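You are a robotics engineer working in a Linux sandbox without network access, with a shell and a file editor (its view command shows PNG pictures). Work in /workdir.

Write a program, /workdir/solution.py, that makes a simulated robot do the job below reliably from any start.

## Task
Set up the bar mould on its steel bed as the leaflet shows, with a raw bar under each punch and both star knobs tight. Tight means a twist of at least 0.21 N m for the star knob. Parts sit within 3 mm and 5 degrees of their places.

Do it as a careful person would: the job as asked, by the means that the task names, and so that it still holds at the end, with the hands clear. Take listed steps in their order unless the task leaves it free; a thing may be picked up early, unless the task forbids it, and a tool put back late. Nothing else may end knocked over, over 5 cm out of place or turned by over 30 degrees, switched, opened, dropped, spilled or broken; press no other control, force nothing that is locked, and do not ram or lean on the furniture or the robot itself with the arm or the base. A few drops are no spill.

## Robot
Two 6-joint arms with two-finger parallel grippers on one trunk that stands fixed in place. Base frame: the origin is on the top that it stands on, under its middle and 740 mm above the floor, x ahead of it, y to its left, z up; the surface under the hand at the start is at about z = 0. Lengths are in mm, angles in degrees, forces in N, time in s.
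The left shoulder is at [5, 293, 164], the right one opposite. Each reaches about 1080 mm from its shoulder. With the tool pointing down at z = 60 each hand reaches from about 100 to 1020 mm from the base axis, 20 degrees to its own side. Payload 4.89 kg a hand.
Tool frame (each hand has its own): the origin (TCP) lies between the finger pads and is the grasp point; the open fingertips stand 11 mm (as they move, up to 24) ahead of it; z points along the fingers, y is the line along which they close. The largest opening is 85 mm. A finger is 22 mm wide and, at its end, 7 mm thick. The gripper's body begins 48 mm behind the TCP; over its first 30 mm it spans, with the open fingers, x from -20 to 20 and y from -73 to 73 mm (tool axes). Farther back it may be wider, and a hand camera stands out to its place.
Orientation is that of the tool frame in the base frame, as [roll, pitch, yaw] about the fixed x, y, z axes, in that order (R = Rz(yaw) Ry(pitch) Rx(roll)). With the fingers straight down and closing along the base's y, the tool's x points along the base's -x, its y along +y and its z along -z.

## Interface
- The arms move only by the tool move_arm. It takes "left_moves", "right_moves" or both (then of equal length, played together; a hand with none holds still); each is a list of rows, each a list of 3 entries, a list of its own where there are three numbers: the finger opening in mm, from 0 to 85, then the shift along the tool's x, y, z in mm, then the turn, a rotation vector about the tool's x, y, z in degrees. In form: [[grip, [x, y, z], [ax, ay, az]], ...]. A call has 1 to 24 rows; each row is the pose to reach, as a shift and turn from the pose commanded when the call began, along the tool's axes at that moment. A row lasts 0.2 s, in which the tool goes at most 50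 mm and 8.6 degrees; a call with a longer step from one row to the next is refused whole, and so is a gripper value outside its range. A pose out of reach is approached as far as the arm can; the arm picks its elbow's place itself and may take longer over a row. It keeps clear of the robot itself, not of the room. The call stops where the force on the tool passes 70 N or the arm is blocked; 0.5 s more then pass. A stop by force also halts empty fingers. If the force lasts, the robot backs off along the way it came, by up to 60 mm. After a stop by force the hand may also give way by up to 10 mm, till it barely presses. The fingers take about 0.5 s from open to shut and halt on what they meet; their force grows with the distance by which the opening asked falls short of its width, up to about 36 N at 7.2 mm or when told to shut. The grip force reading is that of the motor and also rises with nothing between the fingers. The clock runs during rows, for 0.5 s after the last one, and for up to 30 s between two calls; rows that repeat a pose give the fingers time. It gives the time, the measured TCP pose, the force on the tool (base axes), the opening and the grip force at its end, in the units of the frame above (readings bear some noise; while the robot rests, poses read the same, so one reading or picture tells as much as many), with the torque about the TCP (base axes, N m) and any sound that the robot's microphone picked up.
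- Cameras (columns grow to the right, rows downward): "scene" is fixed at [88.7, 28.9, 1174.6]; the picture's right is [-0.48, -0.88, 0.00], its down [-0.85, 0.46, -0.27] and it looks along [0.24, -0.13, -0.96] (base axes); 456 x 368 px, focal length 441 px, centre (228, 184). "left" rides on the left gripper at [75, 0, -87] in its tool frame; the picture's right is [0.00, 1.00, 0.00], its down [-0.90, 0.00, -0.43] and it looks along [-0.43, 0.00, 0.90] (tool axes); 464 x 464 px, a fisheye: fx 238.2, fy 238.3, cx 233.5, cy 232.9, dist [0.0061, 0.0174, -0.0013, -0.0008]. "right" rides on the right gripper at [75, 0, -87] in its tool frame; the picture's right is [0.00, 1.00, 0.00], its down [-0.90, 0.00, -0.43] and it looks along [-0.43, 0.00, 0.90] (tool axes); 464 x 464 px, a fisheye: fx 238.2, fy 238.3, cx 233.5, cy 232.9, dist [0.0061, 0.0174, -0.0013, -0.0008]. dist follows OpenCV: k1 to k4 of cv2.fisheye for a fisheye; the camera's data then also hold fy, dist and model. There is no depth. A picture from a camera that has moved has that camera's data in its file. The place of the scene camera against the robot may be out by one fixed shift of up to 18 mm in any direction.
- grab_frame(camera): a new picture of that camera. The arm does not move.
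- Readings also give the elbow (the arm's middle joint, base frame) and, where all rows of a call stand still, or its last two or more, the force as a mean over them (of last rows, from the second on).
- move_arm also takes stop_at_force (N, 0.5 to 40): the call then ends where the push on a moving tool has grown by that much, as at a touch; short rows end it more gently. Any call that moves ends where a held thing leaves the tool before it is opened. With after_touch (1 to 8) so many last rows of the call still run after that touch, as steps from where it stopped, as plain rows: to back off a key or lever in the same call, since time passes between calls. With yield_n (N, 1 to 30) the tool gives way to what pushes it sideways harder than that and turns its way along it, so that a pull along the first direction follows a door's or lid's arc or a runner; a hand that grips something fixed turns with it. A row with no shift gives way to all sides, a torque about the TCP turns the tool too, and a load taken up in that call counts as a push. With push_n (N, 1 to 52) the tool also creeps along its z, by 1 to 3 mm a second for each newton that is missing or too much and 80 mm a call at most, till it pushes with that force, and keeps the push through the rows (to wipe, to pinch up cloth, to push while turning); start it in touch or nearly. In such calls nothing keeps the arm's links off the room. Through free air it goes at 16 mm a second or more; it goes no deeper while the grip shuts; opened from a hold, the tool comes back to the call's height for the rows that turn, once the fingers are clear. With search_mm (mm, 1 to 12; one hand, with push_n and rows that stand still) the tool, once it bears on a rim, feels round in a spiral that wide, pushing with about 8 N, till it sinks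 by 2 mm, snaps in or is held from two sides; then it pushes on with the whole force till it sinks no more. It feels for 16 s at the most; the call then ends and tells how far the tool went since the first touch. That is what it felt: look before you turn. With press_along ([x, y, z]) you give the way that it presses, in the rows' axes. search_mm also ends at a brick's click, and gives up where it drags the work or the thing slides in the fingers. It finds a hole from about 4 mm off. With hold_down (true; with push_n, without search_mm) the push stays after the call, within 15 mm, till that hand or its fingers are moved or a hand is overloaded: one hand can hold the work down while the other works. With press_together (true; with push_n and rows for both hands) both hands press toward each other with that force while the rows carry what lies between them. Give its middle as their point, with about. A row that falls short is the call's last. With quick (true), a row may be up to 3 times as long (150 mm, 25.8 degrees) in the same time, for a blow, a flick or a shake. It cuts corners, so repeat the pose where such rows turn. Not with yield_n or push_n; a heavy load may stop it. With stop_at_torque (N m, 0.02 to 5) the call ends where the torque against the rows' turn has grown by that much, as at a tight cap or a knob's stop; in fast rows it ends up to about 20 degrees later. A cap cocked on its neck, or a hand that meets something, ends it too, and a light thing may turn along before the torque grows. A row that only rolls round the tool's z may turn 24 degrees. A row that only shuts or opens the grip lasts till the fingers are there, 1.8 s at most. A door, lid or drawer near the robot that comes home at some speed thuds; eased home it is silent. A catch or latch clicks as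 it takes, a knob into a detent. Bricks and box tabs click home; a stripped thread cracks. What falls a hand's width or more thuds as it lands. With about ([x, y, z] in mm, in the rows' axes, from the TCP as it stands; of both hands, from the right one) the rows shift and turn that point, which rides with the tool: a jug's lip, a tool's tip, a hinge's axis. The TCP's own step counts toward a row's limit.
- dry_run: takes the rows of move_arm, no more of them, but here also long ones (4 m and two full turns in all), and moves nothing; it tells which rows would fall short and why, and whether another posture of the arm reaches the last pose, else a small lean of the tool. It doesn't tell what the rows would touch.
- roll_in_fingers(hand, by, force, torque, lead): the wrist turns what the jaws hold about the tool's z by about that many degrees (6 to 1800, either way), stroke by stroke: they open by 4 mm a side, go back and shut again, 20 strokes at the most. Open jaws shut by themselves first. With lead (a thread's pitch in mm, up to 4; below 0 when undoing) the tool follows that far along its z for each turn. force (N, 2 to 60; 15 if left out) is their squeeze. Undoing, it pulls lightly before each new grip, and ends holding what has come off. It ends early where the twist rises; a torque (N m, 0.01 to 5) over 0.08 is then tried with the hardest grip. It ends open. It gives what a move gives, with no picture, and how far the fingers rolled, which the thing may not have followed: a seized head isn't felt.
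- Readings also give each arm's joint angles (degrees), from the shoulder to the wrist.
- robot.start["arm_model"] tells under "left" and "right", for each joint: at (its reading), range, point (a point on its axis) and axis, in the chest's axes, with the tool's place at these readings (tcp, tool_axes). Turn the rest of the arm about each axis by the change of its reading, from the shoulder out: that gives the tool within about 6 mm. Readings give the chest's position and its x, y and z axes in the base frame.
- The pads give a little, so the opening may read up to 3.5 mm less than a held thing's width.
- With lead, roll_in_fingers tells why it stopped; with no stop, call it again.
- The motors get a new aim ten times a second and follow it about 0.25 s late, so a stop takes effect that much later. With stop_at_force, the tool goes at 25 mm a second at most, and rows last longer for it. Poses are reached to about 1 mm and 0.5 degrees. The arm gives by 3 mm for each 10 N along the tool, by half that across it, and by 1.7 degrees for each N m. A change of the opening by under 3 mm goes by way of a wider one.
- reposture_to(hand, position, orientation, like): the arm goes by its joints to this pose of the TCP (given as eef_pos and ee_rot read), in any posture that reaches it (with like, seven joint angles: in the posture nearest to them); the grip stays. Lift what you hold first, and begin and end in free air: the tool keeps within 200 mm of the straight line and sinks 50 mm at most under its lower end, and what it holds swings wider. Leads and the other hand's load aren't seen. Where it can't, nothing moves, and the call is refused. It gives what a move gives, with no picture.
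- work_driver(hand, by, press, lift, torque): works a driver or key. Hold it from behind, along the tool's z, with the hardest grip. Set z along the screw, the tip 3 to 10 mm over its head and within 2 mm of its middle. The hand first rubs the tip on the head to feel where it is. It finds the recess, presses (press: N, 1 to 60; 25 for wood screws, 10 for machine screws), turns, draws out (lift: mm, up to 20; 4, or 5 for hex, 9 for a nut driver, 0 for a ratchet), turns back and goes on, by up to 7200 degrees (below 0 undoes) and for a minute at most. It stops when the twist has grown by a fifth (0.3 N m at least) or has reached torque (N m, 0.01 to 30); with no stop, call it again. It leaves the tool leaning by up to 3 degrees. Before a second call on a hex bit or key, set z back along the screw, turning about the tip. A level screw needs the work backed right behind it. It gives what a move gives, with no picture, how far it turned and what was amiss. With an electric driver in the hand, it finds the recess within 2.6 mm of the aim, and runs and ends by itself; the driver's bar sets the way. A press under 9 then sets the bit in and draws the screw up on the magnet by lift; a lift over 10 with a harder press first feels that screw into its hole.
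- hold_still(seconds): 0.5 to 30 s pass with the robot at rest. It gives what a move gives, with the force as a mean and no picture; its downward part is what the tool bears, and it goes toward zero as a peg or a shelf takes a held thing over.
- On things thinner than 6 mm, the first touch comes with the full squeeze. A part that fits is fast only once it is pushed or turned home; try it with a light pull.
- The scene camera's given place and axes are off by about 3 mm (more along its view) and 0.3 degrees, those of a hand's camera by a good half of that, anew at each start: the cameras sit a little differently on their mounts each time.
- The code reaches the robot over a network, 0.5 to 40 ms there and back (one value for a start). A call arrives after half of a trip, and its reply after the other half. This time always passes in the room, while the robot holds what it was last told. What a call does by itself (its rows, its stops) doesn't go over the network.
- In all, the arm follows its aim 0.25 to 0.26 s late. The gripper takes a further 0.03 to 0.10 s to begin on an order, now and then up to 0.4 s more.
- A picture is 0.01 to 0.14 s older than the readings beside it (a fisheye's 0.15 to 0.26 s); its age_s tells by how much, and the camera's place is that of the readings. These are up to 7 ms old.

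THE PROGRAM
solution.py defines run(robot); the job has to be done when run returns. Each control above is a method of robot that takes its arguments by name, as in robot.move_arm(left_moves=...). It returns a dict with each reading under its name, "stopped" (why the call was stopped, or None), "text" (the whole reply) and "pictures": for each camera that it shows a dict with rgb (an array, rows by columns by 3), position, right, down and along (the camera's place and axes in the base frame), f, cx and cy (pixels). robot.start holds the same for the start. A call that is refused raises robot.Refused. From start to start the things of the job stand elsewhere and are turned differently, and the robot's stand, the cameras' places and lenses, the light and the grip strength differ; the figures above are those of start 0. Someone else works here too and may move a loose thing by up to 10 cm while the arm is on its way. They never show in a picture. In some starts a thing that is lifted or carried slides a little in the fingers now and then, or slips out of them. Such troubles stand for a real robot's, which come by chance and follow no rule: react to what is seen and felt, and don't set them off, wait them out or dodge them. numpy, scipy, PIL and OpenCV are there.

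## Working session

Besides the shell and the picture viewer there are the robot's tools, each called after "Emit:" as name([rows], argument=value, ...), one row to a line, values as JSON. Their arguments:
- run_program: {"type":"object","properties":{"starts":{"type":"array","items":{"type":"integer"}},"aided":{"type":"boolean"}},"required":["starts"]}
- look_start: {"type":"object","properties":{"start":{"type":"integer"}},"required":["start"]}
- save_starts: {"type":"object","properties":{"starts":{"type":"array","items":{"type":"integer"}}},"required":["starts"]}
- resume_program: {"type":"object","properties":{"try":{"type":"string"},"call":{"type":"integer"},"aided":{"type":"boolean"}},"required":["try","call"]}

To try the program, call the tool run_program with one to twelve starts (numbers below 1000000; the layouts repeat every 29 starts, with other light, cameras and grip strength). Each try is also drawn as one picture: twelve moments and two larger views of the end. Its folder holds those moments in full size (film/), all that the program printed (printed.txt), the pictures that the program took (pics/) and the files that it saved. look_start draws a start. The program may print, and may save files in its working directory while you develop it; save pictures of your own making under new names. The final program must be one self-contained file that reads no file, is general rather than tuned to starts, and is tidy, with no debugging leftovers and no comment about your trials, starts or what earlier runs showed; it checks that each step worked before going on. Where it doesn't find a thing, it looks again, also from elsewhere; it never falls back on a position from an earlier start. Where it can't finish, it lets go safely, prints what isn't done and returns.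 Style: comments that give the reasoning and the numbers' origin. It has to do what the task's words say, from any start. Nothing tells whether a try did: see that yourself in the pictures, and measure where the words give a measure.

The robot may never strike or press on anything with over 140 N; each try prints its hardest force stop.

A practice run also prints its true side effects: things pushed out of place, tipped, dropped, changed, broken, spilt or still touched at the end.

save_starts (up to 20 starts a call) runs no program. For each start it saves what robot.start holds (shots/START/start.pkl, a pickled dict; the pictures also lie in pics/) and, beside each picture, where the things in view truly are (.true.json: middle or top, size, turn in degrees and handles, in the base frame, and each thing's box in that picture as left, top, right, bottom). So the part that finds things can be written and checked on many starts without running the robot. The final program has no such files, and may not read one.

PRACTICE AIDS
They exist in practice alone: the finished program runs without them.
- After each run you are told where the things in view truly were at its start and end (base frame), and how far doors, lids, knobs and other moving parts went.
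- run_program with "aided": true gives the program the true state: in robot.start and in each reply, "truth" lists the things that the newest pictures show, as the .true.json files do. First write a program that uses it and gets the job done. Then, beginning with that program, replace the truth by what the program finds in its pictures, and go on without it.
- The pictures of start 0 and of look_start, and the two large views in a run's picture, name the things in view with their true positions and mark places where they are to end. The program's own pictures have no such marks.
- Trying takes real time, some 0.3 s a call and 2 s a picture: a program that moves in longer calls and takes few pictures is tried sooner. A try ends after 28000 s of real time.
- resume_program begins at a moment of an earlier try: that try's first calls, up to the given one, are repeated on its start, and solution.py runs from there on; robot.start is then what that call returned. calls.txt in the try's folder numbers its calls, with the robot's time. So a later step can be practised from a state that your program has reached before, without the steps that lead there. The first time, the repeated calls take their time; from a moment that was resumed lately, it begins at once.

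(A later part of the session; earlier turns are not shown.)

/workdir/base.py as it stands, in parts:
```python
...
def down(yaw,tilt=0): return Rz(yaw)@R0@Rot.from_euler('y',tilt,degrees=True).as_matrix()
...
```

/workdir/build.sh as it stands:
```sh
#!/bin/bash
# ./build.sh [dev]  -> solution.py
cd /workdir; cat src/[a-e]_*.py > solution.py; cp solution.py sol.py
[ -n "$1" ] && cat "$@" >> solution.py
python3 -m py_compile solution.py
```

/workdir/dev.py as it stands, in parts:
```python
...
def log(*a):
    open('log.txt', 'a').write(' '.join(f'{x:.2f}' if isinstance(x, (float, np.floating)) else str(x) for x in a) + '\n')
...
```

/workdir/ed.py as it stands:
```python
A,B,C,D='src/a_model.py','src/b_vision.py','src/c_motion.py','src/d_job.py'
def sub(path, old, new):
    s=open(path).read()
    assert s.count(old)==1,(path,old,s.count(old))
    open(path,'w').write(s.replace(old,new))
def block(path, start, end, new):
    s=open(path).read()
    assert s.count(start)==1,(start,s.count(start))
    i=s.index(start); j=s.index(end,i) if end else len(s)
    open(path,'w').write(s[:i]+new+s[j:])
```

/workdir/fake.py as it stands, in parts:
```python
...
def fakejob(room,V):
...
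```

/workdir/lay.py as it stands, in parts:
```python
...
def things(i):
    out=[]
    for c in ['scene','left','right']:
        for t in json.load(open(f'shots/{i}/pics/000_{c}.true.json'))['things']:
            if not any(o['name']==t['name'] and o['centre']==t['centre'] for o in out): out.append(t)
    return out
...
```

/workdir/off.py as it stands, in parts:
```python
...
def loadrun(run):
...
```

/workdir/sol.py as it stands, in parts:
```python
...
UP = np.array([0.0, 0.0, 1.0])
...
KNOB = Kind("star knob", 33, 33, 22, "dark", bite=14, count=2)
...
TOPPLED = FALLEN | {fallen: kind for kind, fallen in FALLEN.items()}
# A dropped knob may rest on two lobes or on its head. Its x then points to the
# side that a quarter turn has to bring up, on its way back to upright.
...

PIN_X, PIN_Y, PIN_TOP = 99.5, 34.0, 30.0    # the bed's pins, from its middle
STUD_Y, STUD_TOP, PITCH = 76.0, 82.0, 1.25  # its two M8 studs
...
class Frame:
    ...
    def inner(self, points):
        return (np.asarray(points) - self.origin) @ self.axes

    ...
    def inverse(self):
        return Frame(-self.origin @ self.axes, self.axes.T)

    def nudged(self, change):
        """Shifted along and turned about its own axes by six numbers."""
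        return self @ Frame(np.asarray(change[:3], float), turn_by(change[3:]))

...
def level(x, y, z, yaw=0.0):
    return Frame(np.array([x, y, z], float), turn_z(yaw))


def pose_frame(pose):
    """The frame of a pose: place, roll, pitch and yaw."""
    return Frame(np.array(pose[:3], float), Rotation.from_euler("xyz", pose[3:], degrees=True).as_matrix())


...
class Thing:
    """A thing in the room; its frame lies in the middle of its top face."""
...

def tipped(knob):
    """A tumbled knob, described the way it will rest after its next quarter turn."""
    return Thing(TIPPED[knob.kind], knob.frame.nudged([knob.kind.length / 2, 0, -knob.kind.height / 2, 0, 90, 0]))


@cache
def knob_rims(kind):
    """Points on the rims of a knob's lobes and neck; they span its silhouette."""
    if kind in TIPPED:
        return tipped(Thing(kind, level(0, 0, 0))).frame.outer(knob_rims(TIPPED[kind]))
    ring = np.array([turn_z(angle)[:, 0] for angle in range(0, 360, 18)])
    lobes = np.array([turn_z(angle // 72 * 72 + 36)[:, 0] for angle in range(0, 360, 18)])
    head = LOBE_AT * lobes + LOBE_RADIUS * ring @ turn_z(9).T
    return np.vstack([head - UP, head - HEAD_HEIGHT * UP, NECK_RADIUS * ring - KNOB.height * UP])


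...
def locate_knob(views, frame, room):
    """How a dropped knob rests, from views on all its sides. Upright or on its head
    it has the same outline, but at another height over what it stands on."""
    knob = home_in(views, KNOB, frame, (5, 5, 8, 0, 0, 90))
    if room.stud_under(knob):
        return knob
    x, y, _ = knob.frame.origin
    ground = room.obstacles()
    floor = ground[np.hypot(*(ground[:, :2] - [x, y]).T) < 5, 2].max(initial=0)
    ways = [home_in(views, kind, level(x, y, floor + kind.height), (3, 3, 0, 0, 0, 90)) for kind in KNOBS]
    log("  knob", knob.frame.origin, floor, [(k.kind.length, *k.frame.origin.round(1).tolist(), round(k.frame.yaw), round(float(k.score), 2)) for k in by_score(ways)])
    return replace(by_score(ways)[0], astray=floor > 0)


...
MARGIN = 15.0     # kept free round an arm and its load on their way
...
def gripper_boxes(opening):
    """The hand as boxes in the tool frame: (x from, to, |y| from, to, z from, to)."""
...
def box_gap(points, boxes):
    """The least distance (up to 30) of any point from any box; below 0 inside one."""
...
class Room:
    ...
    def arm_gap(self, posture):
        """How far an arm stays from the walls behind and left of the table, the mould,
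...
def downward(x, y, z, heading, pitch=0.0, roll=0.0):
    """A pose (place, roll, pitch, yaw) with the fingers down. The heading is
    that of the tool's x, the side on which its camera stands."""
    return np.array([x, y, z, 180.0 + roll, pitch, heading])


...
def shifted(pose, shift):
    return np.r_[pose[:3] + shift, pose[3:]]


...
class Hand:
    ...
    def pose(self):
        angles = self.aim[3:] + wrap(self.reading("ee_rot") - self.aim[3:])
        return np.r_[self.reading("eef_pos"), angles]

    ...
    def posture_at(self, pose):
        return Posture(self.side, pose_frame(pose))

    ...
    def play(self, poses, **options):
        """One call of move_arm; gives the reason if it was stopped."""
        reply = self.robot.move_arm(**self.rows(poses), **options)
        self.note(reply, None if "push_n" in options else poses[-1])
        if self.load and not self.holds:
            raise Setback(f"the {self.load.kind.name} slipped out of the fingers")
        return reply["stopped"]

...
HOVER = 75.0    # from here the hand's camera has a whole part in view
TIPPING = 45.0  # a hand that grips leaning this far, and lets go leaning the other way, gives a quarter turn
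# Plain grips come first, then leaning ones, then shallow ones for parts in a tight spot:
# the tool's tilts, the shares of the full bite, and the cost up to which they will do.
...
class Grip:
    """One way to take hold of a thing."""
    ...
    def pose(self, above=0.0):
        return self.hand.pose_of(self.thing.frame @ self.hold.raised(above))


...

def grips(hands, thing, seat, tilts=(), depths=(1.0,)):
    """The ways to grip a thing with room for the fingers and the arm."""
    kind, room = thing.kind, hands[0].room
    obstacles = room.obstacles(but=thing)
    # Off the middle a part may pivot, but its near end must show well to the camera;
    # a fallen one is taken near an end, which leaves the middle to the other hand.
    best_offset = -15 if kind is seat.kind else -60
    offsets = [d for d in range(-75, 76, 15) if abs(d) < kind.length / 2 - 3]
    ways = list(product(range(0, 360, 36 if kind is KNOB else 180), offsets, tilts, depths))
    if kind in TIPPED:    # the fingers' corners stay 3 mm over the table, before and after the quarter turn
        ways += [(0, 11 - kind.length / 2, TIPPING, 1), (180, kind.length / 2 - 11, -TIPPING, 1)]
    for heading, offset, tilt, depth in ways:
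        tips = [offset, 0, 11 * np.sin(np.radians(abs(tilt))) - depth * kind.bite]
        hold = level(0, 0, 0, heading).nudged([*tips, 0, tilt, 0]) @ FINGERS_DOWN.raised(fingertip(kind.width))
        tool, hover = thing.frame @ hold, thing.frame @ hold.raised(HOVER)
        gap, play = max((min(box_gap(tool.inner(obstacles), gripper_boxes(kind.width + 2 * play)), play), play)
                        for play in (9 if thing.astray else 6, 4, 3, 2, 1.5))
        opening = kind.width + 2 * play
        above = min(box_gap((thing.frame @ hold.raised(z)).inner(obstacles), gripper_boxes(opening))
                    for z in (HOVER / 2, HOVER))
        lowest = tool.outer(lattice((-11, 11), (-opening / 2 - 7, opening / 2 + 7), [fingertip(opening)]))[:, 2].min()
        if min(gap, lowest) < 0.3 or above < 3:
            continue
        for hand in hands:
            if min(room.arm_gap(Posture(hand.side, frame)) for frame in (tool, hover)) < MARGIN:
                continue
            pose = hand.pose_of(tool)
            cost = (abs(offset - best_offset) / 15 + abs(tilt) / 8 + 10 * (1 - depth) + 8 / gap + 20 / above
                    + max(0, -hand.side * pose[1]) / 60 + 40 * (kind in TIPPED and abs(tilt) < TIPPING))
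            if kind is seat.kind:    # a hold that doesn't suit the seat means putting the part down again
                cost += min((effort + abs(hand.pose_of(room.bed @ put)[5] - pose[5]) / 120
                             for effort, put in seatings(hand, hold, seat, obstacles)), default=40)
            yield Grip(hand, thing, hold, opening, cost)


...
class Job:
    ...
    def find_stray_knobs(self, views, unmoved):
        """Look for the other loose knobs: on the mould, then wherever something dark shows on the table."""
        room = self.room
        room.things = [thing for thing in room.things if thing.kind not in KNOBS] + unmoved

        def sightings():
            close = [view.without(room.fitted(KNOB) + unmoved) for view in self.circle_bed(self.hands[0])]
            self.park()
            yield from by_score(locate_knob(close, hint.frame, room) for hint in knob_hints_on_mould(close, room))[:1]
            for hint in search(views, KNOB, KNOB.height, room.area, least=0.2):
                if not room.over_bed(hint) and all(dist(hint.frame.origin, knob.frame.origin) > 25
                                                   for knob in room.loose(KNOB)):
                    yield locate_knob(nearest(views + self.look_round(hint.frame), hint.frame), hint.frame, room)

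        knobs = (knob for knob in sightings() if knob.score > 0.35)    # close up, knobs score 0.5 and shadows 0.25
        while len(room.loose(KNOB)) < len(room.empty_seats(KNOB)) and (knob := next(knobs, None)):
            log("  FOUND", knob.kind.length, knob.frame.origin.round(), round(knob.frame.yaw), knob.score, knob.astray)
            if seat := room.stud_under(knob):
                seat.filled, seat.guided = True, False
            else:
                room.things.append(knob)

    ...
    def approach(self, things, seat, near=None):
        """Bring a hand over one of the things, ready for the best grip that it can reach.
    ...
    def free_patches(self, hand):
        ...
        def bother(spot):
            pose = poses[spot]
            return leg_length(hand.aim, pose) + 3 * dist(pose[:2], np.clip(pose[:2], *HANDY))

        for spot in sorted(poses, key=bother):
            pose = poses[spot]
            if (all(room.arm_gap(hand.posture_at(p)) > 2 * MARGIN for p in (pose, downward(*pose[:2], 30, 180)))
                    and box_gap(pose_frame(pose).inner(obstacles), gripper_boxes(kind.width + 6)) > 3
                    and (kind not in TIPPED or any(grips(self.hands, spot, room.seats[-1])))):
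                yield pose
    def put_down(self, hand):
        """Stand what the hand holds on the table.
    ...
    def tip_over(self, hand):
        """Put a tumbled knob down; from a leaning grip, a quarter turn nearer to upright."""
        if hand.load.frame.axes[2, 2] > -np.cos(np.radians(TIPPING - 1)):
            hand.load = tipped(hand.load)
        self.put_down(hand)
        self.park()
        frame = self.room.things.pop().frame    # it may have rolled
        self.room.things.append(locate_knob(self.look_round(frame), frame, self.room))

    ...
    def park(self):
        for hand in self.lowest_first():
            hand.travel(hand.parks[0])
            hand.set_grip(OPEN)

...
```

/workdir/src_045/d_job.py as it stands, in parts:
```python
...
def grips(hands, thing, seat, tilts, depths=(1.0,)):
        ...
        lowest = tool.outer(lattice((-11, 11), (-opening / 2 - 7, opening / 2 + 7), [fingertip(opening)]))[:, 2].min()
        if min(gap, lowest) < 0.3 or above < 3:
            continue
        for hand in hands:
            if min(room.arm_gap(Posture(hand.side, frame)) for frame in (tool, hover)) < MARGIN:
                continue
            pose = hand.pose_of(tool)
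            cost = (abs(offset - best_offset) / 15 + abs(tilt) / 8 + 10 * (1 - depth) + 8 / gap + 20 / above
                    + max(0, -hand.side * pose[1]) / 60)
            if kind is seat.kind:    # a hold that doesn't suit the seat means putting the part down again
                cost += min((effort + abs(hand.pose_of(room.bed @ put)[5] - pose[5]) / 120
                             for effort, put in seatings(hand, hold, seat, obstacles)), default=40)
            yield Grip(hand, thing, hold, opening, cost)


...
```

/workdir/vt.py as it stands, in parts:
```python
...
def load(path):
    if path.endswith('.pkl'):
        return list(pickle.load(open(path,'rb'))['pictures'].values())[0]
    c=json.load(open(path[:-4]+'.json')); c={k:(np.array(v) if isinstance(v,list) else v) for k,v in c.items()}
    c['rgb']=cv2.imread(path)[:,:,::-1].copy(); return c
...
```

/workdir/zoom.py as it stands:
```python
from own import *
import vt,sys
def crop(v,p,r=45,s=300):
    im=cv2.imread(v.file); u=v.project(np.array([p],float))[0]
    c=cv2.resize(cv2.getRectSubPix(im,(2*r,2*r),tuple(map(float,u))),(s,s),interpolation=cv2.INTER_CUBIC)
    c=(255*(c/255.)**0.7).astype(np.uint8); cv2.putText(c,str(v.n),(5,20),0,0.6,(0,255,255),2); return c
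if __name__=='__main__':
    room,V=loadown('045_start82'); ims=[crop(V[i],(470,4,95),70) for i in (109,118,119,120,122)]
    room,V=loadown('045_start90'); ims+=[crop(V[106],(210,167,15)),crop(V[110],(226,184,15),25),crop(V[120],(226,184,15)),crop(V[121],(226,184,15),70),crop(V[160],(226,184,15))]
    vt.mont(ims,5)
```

View /workdir/v/m.png

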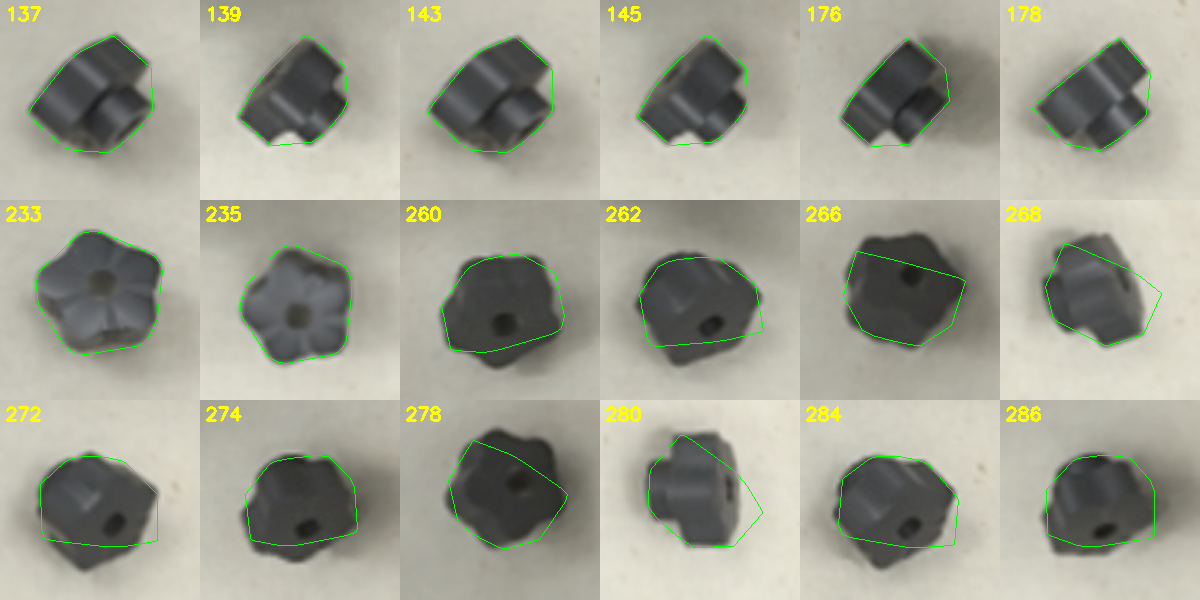

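```bash
cd /workdir && cat > /tmp/e6.py <<'EOF'
from ed import *
block(A,'# A dropped knob may rest on two lobes','PIN_X, PIN_Y','''# A dropped knob may rest on its head, on two lobes, or aslant on those and its neck. Its
# frame then lies over the middle of its head, with x to the side that has to come up.
KNOB_ON_HEAD = replace(KNOB, bite=19.5)
KNOB_ON_SIDE = replace(KNOB, height=32, bite=29)
KNOB_ASLANT = replace(KNOB, height=34, bite=29)
KNOBS = {KNOB: 15.0, KNOB_ON_HEAD: 7.0, KNOB_ON_SIDE: 15.1, KNOB_ASLANT: 16.2}    # how high that middle is
# Its next rest on the way back to upright, and the angle to it.
TIPPED = {KNOB_ON_HEAD: (KNOB_ON_SIDE, 90), KNOB_ON_SIDE: (KNOB, 90), KNOB_ASLANT: (KNOB, 53)}

''')
block(A,'def tipped(knob):','@cache\ndef knob_rims','''def tipped(knob):
    """A tumbled knob, described the way it will rest once it has been tipped."""
    kind, angle = TIPPED[knob.kind]
    middle = knob.frame.nudged([0, 0, KNOBS[knob.kind] - knob.kind.height, 0, angle, 0])
    return Thing(kind, middle @ level(0, 0, kind.height - KNOBS[kind]))


''')
sub(D,'''TIPPING = 45.0  # a hand that grips leaning this far, and lets go leaning the other way, gives a quarter turn
''','')
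sub(D,'''def grips(hands, thing, seat, tilts=(), depths=(1.0,)):
''','''def can_tip(load):
    """Whether a hand can put a tumbled knob down on its next rest, leaning by 45 degrees at most."""
    return tipped(load).frame.axes[2, 2] < -0.7


def grips(hands, thing, seat, tilts=(), depths=(1.0,)):
''')
block(D,'''    if kind in TIPPED:    # the fingers' corners''','''    for heading, offset, tilt, depth in ways''','''    if kind in TIPPED:    # 4 mm off its middle, the fingertips clear the table both before and after the tipping
        ways = [(heading, -4 * sign, tilt * sign, depth) for heading, sign in ((0, 1), (180, -1))
                for tilt, depth in [(TIPPED[kind][1] / 2, 1), *product(tilts, depths)]]
''')
sub(D,'''                    + max(0, -hand.side * pose[1]) / 60 + 40 * (kind in TIPPED and abs(tilt) < TIPPING))
''','''                    + max(0, -hand.side * pose[1]) / 60)
''')
sub(D,'''            yield Grip(hand, thing, hold, opening, cost)''','''            elif kind in TIPPED and not can_tip(Thing(kind, hold.inverse())):
                cost += 40
            yield Grip(hand, thing, hold, opening, cost)''')
sub(D,'''            pose = poses[spot]
            if (all(room.arm_gap(hand.posture_at(p)) > 2 * MARGIN for p in (pose, downward(*pose[:2], 30, 180)))
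                    and box_gap(pose_frame(pose).inner(obstacles), gripper_boxes(kind.width + 6)) > 3
                    and (kind not in TIPPED or any(grips(self.hands, spot, room.seats[-1])))):
                yield pose
''','''            pose = poses[spot]
            if min(room.arm_gap(hand.posture_at(p)) for p in (pose, downward(*pose[:2], 30, 180))) < 2 * MARGIN:
                continue
            if kind in TIPPED and len({grip.hand for grip in grips(self.hands, spot, room.seats[-1])}) < 2:
                continue    # where both hands seem able to tip it, one really is
            if box_gap(pose_frame(pose).inner(obstacles), gripper_boxes(kind.width + 6)) > 3:
                yield pose
''')
sub(D,'''        """Put a tumbled knob down; from a leaning grip, a quarter turn nearer to upright."""
        if hand.load.frame.axes[2, 2] > -np.cos(np.radians(TIPPING - 1)):
''','''        """Put a tumbled knob down. Gripped leaning one way and let go leaning the other, it comes nearer to upright."""
        if can_tip(hand.load):
''')
sub(D,'''log("  FOUND", knob.kind.length,''','''log("  FOUND", ["up", "head", "side", "slant"][list(KNOBS).index(knob.kind)],''')
sub(B,'''[(k.kind.length, *k.frame''','''[(list(KNOBS).index(k.kind), *k.frame''')
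EOF
PYTHONPATH=. python3 /tmp/e6.py && ./build.sh && cat > t30.py <<'EOF'
from zoom import *
room,V=loadrun('050_start90')
for s in room.seats[:17]: s.filled=True
for n,p in ((133,(275,-224)),(139,(201,-225)),(235,(201,-224)),(262,(185,-320)),(268,(227,-192)),(274,(197,-198)),(280,(227,-200)),(286,(203,-200))):
    locate_knob(V[n-3+(n==262):n+1],level(*p,22),room)
job=fakejob(room,V); sol.log=lambda *a:None
for kind in TIPPED:
  for x,y in ((226,184),(200,-200),(150,0),(520,80),(600,350)):
    out=[]
    for yaw in range(0,360,90):
        job.park(); t=Thing(kind,level(x,y,kind.height,yaw+20)); n=0; t0=time.process_time()
        try:
            while t.kind in TIPPED and n<5:
                room.things=[t]; g,_=job.approach([t],room.seats[-1]); h=g.hand; room.things=[]; h.load=Thing(t.kind,g.hold.inverse())
                if can_tip(h.load): h.load=tipped(h.load)
                h.feel=lambda sh,*a,h=h,**k:h.play([shifted(h.aim,sh+20*UP)]); h.readings[h.name+'_moment']=[0,0,0]
                job.put_down(h); job.park(); t=room.things[-1]; n+=1
        except Setback as e: n=str(e)[:12]
        out.append((n,round(time.process_time()-t0)))
    print(kind.height,x,y,out)
EOF
OMP_NUM_THREADS=1 timeout 570 python3 t30.py | tr -s ' '
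```

```text
 knob [ 275.26 -223.95 20. ] 0.0 [(1, 276.9, -214.9, 22.0, -98, 0.49), (3, 276.7, -224.9, 34.0, 9, 0.31), (0, 275.4, -224.4, 22.0, -135, 0.28), (2, 272.1, -226.8, 32.0, -114, 0.26)]
 knob [ 196.47 -227.08 25.66] 0.0 [(2, 199.0, -228.0, 32.0, -135, 0.44), (1, 197.9, -232.5, 22.0, 83, 0.32), (3, 197.0, -227.5, 34.0, 139, 0.3), (0, 197.6, -228.6, 22.0, -65, 0.27)]
 knob [ 201.37 -224.22 22.5 ] 0.0 [(0, 201.4, -224.1, 22.0, 84, 0.63), (2, 200.8, -224.1, 32.0, -168, 0.45), (3, 202.4, -223.6, 34.0, 11, 0.39), (1, 193.9, -231.6, 22.0, 37, 0.31)]
 knob [ 186.74 -320.9 20. ] 0.0 [(3, 187.7, -320.6, 34.0, 26, 0.53), (2, 189.0, -319.6, 32.0, 43, 0.41), (1, 193.1, -317.9, 22.0, -149, 0.39), (0, 187.4, -320.1, 22.0, 18, 0.36)]
 knob [ 222.93 -191.07 21.42] 0.0 [(3, 223.4, -192.0, 34.0, 124, 0.52), (2, 223.5, -190.9, 32.0, 159, 0.4), (0, 223.1, -191.1, 22.0, -4, 0.35), (1, 218.8, -191.3, 22.0, -13, 0.35)]
 knob [ 201.28 -198.61 24.53] 0.0 [(3, 201.5, -199.4, 34.0, 31, 0.51), (2, 201.5, -198.8, 32.0, 1, 0.38), (0, 201.0, -199.2, 22.0, -45, 0.35), (1, 206.9, -195.7, 22.0, -138, 0.34)]
 knob [ 223.66 -197.82 21.7 ] 0.0 [(3, 223.4, -197.9, 34.0, 101, 0.53), (2, 223.5, -197.5, 32.0, 142, 0.38), (1, 222.1, -191.6, 22.0, -83, 0.35), (0, 223.6, -197.5, 22.0, -46, 0.34)]
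 knob [ 206.36 -202.07 20.46] 0.0 [(3, 206.6, -201.7, 34.0, 33, 0.51), (2, 207.0, -201.2, 32.0, -5, 0.38), (1, 212.5, -199.0, 22.0, -144, 0.37), (0, 206.5, -201.5, 22.0, 105, 0.34)]
22 226 184 [(2, 3), (3, 6), (3, 5), (2, 3)]
22 200 -200 [(2, 3), (2, 4), (3, 7), (2, 5)]
22 150 0 [(2, 5), (3, 6), (3, 8), (2, 3)]
22 520 80 [(3, 5), (2, 4), (3, 6), (3, 6)]
22 600 350 [(3, 6), (3, 6), (2, 6), (3, 8)]
32 226 184 [(1, 2), (2, 5), (2, 5), (1, 3)]
32 200 -200 [(1, 3), (1, 3), (2, 5), (1, 2)]
32 150 0 [(1, 2), (2, 4), (2, 4), (1, 2)]
32 520 80 [(2, 5), (1, 2), (2, 5), (2, 5)]
32 600 350 [(2, 5), (2, 4), (1, 2), (2, 4)]
34 226 184 [(1, 2), (1, 2), (1, 2), (1, 2)]
34 200 -200 [(1, 2), (1, 2), (1, 2), (1, 2)]
34 150 0 [(1, 2), (1, 2), (1, 2), (1, 2)]
34 520 80 [(1, 2), (1, 2), (1, 2), (1, 2)]
34 600 350 [(2, 3), (2, 3), (1, 2), (1, 2)]
```

```bash
cd /workdir && ls && wc -l src/*.py && cat t30.py
```

```text
__pycache__
base.py
build.sh
cal0.py
col.py
crop.py
dev.py
drop.py
e.py
ed.py
ev.pkl
ev.py
ex.py
exp.py
f.sh
fake.py
final.py
final_039.py
final_045.py
kd.py
kd2.py
kl.sh
last.py
lay.py
leaf.pkl
leaf2.pkl
lg.sh
meas.py
mkdrop.py
mkres.py
mkres2.py
nf.py
off.py
off2.py
own.py
pics
prof.pkl
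res.py
res2.py
res82.py
res90.py
runs
seq.py
shots
sol.py
solution.py
src
src_029
src_033
src_039
src_043
src_045
start0
sv.py
t1.py
t10.py
t11.py
t12.py
t13.py
t14.py
t15.py
t16.py
t17.py
t18.py
t19.py
t2.py
t20.py
t21.py
t22.py
t23.py
t24.py
t25.py
t26.py
t27.py
t28.py
t29.py
t3.py
t30.py
t4.py
t5.py
t6.py
t6u.py
t7.py
t8.py
t9.py
v
vt.py
x1.py
x2.py
x3.py
zoom.py
   267 src/a_model.py
   581 src/b_vision.py
   389 src/c_motion.py
   785 src/d_job.py
  2022 total
from zoom import *
room,V=loadrun('050_start90')
for s in room.seats[:17]: s.filled=True
for n,p in ((133,(275,-224)),(139,(201,-225)),(235,(201,-224)),(262,(185,-320)),(268,(227,-192)),(274,(197,-198)),(280,(227,-200)),(286,(203,-200))):
    locate_knob(V[n-3+(n==262):n+1],level(*p,22),room)
job=fakejob(room,V); sol.log=lambda *a:None
for kind in TIPPED:
  for x,y in ((226,184),(200,-200),(150,0),(520,80),(600,350)):
    out=[]
    for yaw in range(0,360,90):
        job.park(); t=Thing(kind,level(x,y,kind.height,yaw+20)); n=0; t0=time.process_time()
        try:
            while t.kind in TIPPED and n<5:
                room.things=[t]; g,_=job.approach([t],room.seats[-1]); h=g.hand; room.things=[]; h.load=Thing(t.kind,g.hold.inverse())
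                if can_tip(h.load): h.load=tipped(h.load)
                h.feel=lambda sh,*a,h=h,**k:h.play([shifted(h.aim,sh+20*UP)]); h.readings[h.name+'_moment']=[0,0,0]
                job.put_down(h); job.park(); t=room.things[-1]; n+=1
        except Setback as e: n=str(e)[:12]
        out.append((n,round(time.process_time()-t0)))
    print(kind.height,x,y,out)
```

```bash
cd /workdir && cat src/a_model.py
```

```text
"""Set up the four-bar mould on its steel bed, in the order of the leaflet.

The leaflet's steps: two end blocks on the bed's pins, slots inward; three
dividers and two side walls in the slots; a raw bar in each channel; a punch on
each bar; the clamp bar over the studs; both star knobs screwed tight.

Everything is found with the hand cameras, whose mounts are first calibrated on
the bed. Each part is looked at just before it is gripped, in the fingers just
before it is fitted, and in its seat afterwards. Units: mm, degrees, N, N m.
"""
from contextlib import suppress
from copy import copy
from dataclasses import dataclass, replace
from functools import cache, cached_property
from itertools import islice, product
from math import dist

import cv2
import numpy as np
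from scipy.ndimage import gaussian_filter1d
from scipy.optimize import least_squares
from scipy.signal import find_peaks
from scipy.spatial import KDTree
from scipy.spatial.distance import cdist
from scipy.spatial.transform import Rotation

UP = np.array([0.0, 0.0, 1.0])


# ------------------------------------------------------------------ the kit

@dataclass(frozen=True)
class Kind:
    """A sort of thing. Its own x runs along its length, its z upward."""
    name: str
    length: float
    width: float
    height: float
    colour: str
    bite: float = 0.0    # how far the fingertips reach below its top
    count: int = 1


# Sizes are those of the kit. A bite leaves the fingertips 2 mm or more over
# whatever is beside the part: the table, the rack or the mould's plates.
BED = Kind("steel bed", 230, 180, 14, "dark")
RACK = Kind("rack", 190, 110, 20, "walnut")
BLOCK = Kind("end block", 128, 24, 30, "blue", bite=20, count=2)
DIVIDER = Kind("brass divider", 180, 4, 30, "brass", bite=14, count=3)
WALL = Kind("side wall", 180, 8, 30, "steel", bite=14, count=2)
RAW = Kind("raw bar", 162, 17, 12, "paste", bite=7.5, count=4)
PUNCH = Kind("punch", 165, 18, 32, "wood", bite=11, count=4)
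CLAMP = Kind("clamp bar", 186, 28, 14, "red", bite=11)
KNOB = Kind("star knob", 33, 33, 22, "dark", bite=14, count=2)
PLATES = (DIVIDER, WALL)
LONG_PARTS = (BLOCK, *PLATES, RAW, PUNCH, CLAMP)
PARTS = (*LONG_PARTS, KNOB)
# The shape that a long part shows when it has fallen on its side.
FALLEN = {kind: replace(kind, width=kind.height, height=kind.width, bite=min(kind.width - 0.8, 11))
          for kind in LONG_PARTS}
TOPPLED = FALLEN | {fallen: kind for kind, fallen in FALLEN.items()}
# A dropped knob may rest on its head, on two lobes, or aslant on those and its neck. Its
# frame then lies over the middle of its head, with x to the side that has to come up.
KNOB_ON_HEAD = replace(KNOB, bite=19.5)
KNOB_ON_SIDE = replace(KNOB, height=32, bite=29)
KNOB_ASLANT = replace(KNOB, height=34, bite=29)
KNOBS = {KNOB: 15.0, KNOB_ON_HEAD: 7.0, KNOB_ON_SIDE: 15.1, KNOB_ASLANT: 16.2}    # how high that middle is
# Its next rest on the way back to upright, and the angle to it.
TIPPED = {KNOB_ON_HEAD: (KNOB_ON_SIDE, 90), KNOB_ON_SIDE: (KNOB, 90), KNOB_ASLANT: (KNOB, 53)}

PIN_X, PIN_Y, PIN_TOP = 99.5, 34.0, 30.0    # the bed's pins, from its middle
STUD_Y, STUD_TOP, PITCH = 76.0, 82.0, 1.25  # its two M8 studs
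HOLE_BACK = 4.0                             # a block's holes, behind its middle
DIVIDER_SLOTS = (0.0, -23.0, 23.0)          # channels are 19 wide
WALL_SLOTS = (-48.0, 48.0)
CHANNELS = (-11.5, 11.5, -34.5, 34.5)
RACK_FLOOR = 8.0                            # plates stand this high in the rack
LOBE_AT, LOBE_RADIUS = 10.0, 7.0            # the five round lobes of a knob's head
HEAD_HEIGHT, NECK_RADIUS = 14.0, 9.0        # that head, and the round neck under it

# The leaflet is an A3 sheet that leans back on a stand.
SHEET_WIDTH, SHEET_LENGTH, SHEET_LEAN = 424.0, 305.0, 58.0
TABLE_WIDTH = 1200.0


def wrap(angle, period=360.0):
    return (angle + period / 2) % period - period / 2


def turn_z(angle):
    return Rotation.from_euler("z", angle, degrees=True).as_matrix()


def turn_by(vector):
    return Rotation.from_rotvec(vector, degrees=True).as_matrix()


def spread(low, high, step):
    """Even samples from low to high, both included, at most step apart."""
    return np.linspace(low, high, int(np.ceil(abs(high - low) / step)) + 1)


def lattice(xs, ys, zs):
    return np.array(list(product(xs, ys, zs)), float)


@cache
def top_face(kind):
    points = lattice(spread(-kind.length / 2, kind.length / 2, 6), spread(-kind.width / 2, kind.width / 2, 6), [0])
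    if kind is KNOB:
        points *= np.minimum(1, (LOBE_AT + LOBE_RADIUS) / (np.linalg.norm(points, axis=1, keepdims=True) + 1e-6))
    return points


@dataclass(frozen=True, eq=False)
class Frame:
    """A place and three axes (columns), as seen from an outer frame."""
    origin: np.ndarray
    axes: np.ndarray

    def outer(self, points):
        return np.asarray(points) @ self.axes.T + self.origin

    def inner(self, points):
        return (np.asarray(points) - self.origin) @ self.axes

    def __matmul__(self, other):
        return Frame(self.outer(other.origin), self.axes @ other.axes)

    def inverse(self):
        return Frame(-self.origin @ self.axes, self.axes.T)

    def nudged(self, change):
        """Shifted along and turned about its own axes by six numbers."""
        return self @ Frame(np.asarray(change[:3], float), turn_by(change[3:]))

    def raised(self, height):
        return Frame(self.origin + height * UP, self.axes)

    @property
    def yaw(self):
        return np.degrees(np.arctan2(self.axes[1, 0], self.axes[0, 0]))


def level(x, y, z, yaw=0.0):
    return Frame(np.array([x, y, z], float), turn_z(yaw))


def pose_frame(pose):
    """The frame of a pose: place, roll, pitch and yaw."""
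    return Frame(np.array(pose[:3], float), Rotation.from_euler("xyz", pose[3:], degrees=True).as_matrix())


@dataclass(eq=False)
class Thing:
    """A thing in the room; its frame lies in the middle of its top face."""
    kind: Kind
    frame: Frame
    score: float = 1.0
    astray: bool = False       # it has fallen onto something else
    ends: np.ndarray = None    # of a held part: how they showed when it was gripped

    @property
    def face(self):
        return self.frame.outer(top_face(self.kind))


def tipped(knob):
    """A tumbled knob, described the way it will rest once it has been tipped."""
    kind, angle = TIPPED[knob.kind]
    middle = knob.frame.nudged([0, 0, KNOBS[knob.kind] - knob.kind.height, 0, angle, 0])
    return Thing(kind, middle @ level(0, 0, kind.height - KNOBS[kind]))


@cache
def knob_rims(kind):
    """Points on the rims of a knob's lobes and neck; they span its silhouette."""
    if kind in TIPPED:
        return tipped(Thing(kind, level(0, 0, 0))).frame.outer(knob_rims(TIPPED[kind]))
    ring = np.array([turn_z(angle)[:, 0] for angle in range(0, 360, 18)])
    lobes = np.array([turn_z(angle // 72 * 72 + 36)[:, 0] for angle in range(0, 360, 18)])
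    head = LOBE_AT * lobes + LOBE_RADIUS * ring @ turn_z(9).T
    return np.vstack([head - UP, head - HEAD_HEIGHT * UP, NECK_RADIUS * ring - KNOB.height * UP])


def alike(one, other):
    """Whether two sightings show a part lying the same way, within a survey's scatter."""
    turn = one.frame.axes.T @ other.frame.axes
    return (one.kind is other.kind and dist(one.frame.origin, other.frame.origin) < 5
            and turn[2, 2] > 0.99 and (one.kind is KNOB or abs(turn[0, 0]) > 0.997))


# ---------------------------------------------------------------- the robot

OPEN = 85.0
SIDE = {"left": 1, "right": -1}
# The arms' measures, from robot.start["arm_model"].
HUB = np.array([60.0, 420.0, 164.0])
UPPER_ARM, FOREARM, WRIST_ASIDE, WRIST_AHEAD, WRIST_TO_TCP = 425.0, 392.0, 134.0, 100.0, 242.0


def fingertip(opening):
    """How far the fingertips stand ahead of the TCP: 11 open, 24 nearly shut.

    Each finger swings on a link of 57.5 mm."""
    return np.sqrt(57.5 ** 2 - (opening / 2 - 5.5) ** 2) - 33.0


def as_spheres(*rods):
    """Rods (start, end, radius) as rows of spheres (x, y, z, radius)."""
    return np.vstack([np.linspace([*start, radius], [*end, radius], 2 + int(1.5 * dist(start, end) / radius))
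                      for start, end, radius in rods])


MAST = as_spheres(([0, 0, 15], [0, 0, 60], 52), ([45, 0, 100], [-90, 0, 100], 32), ([0, 0, 110], [-165, 0, 770], 22))


def sphere_gap(these, those):
    return (cdist(these[:, :3], those[:, :3]) - these[:, 3:] - those[:, 3]).min()


class Posture:
    """Where an arm's links are for a given tool frame, with its elbow up."""

    def __init__(self, side, tool):
        self.tool, self.hub, self.wrist = tool, HUB * [1, side, 1], tool.outer([0, 0, -WRIST_TO_TCP])
        x, y, _ = self.wrist - self.hub
        swing = np.arctan2(-side * y, x) - np.arcsin(min(WRIST_ASIDE / np.hypot(x, y), 1))
        ahead = np.array([np.cos(swing), -side * np.sin(swing), 0])
        self.aside = -np.array([np.sin(swing), side * np.cos(swing), 0])
        axis = side * np.cross(self.aside, tool.axes[:, 2])
        self.bend = self.wrist - WRIST_AHEAD * axis / np.linalg.norm(axis)
        self.cuff = self.bend - WRIST_ASIDE * self.aside
        way, span = self.cuff - self.hub, dist(self.cuff, self.hub)
        lean = np.arctan2(way @ ahead, way[2]) - np.arccos(
            min((UPPER_ARM ** 2 + span ** 2 - FOREARM ** 2) / (2 * UPPER_ARM * span), 1))
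        self.elbow = self.hub + UPPER_ARM * (np.sin(lean) * ahead + np.cos(lean) * UP)
        self.neutral = 180 - side * np.degrees(swing)    # the heading with the last joint in mid range
        self.twist = wrap(tool.yaw - self.neutral)
        # How far it is from being folded up, stretched out or at the wrist's stop.
        self.leeway = min(span - 125, UPPER_ARM + FOREARM - span, 3 * (172 - abs(self.twist)))

    @cached_property
    def upper(self):
        """Spheres round the arm's foot, shoulder and upper arm."""
        foot, shoulder, elbow = self.hub * [1, 1, 0], self.hub + 138 * self.aside, self.elbow + 138 * self.aside
        return as_spheres((foot, foot + 10 * UP, 76), (foot + 40 * UP, self.hub + 20 * UP, 62),
                          (self.hub, shoulder + 20 * self.aside, 66), (shoulder, elbow, 54))

    @cached_property
    def middle(self):
        """Spheres round the elbow and the forearm."""
        return as_spheres((self.elbow, self.elbow + 155 * self.aside, 60), (self.elbow, self.cuff, 40))

    @cached_property
    def lower(self):
        """Spheres round the wrist, the gripper and its camera."""
        cap, palm, camera, *knuckles = self.tool.outer(
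            [[0, 0, -260], [0, 0, -20], [75, 0, -100], [0, -45, -65], [0, 45, -65]])
        return as_spheres((self.cuff - 10 * self.aside, self.bend, 48), (self.bend, self.wrist, 52),
                          (cap, self.tool.outer([0, 0, -90]), 46), (palm, camera, 26), (*knuckles, 30))

    @cached_property
    def spheres(self):
        return np.vstack([self.upper, self.middle, self.lower])
```

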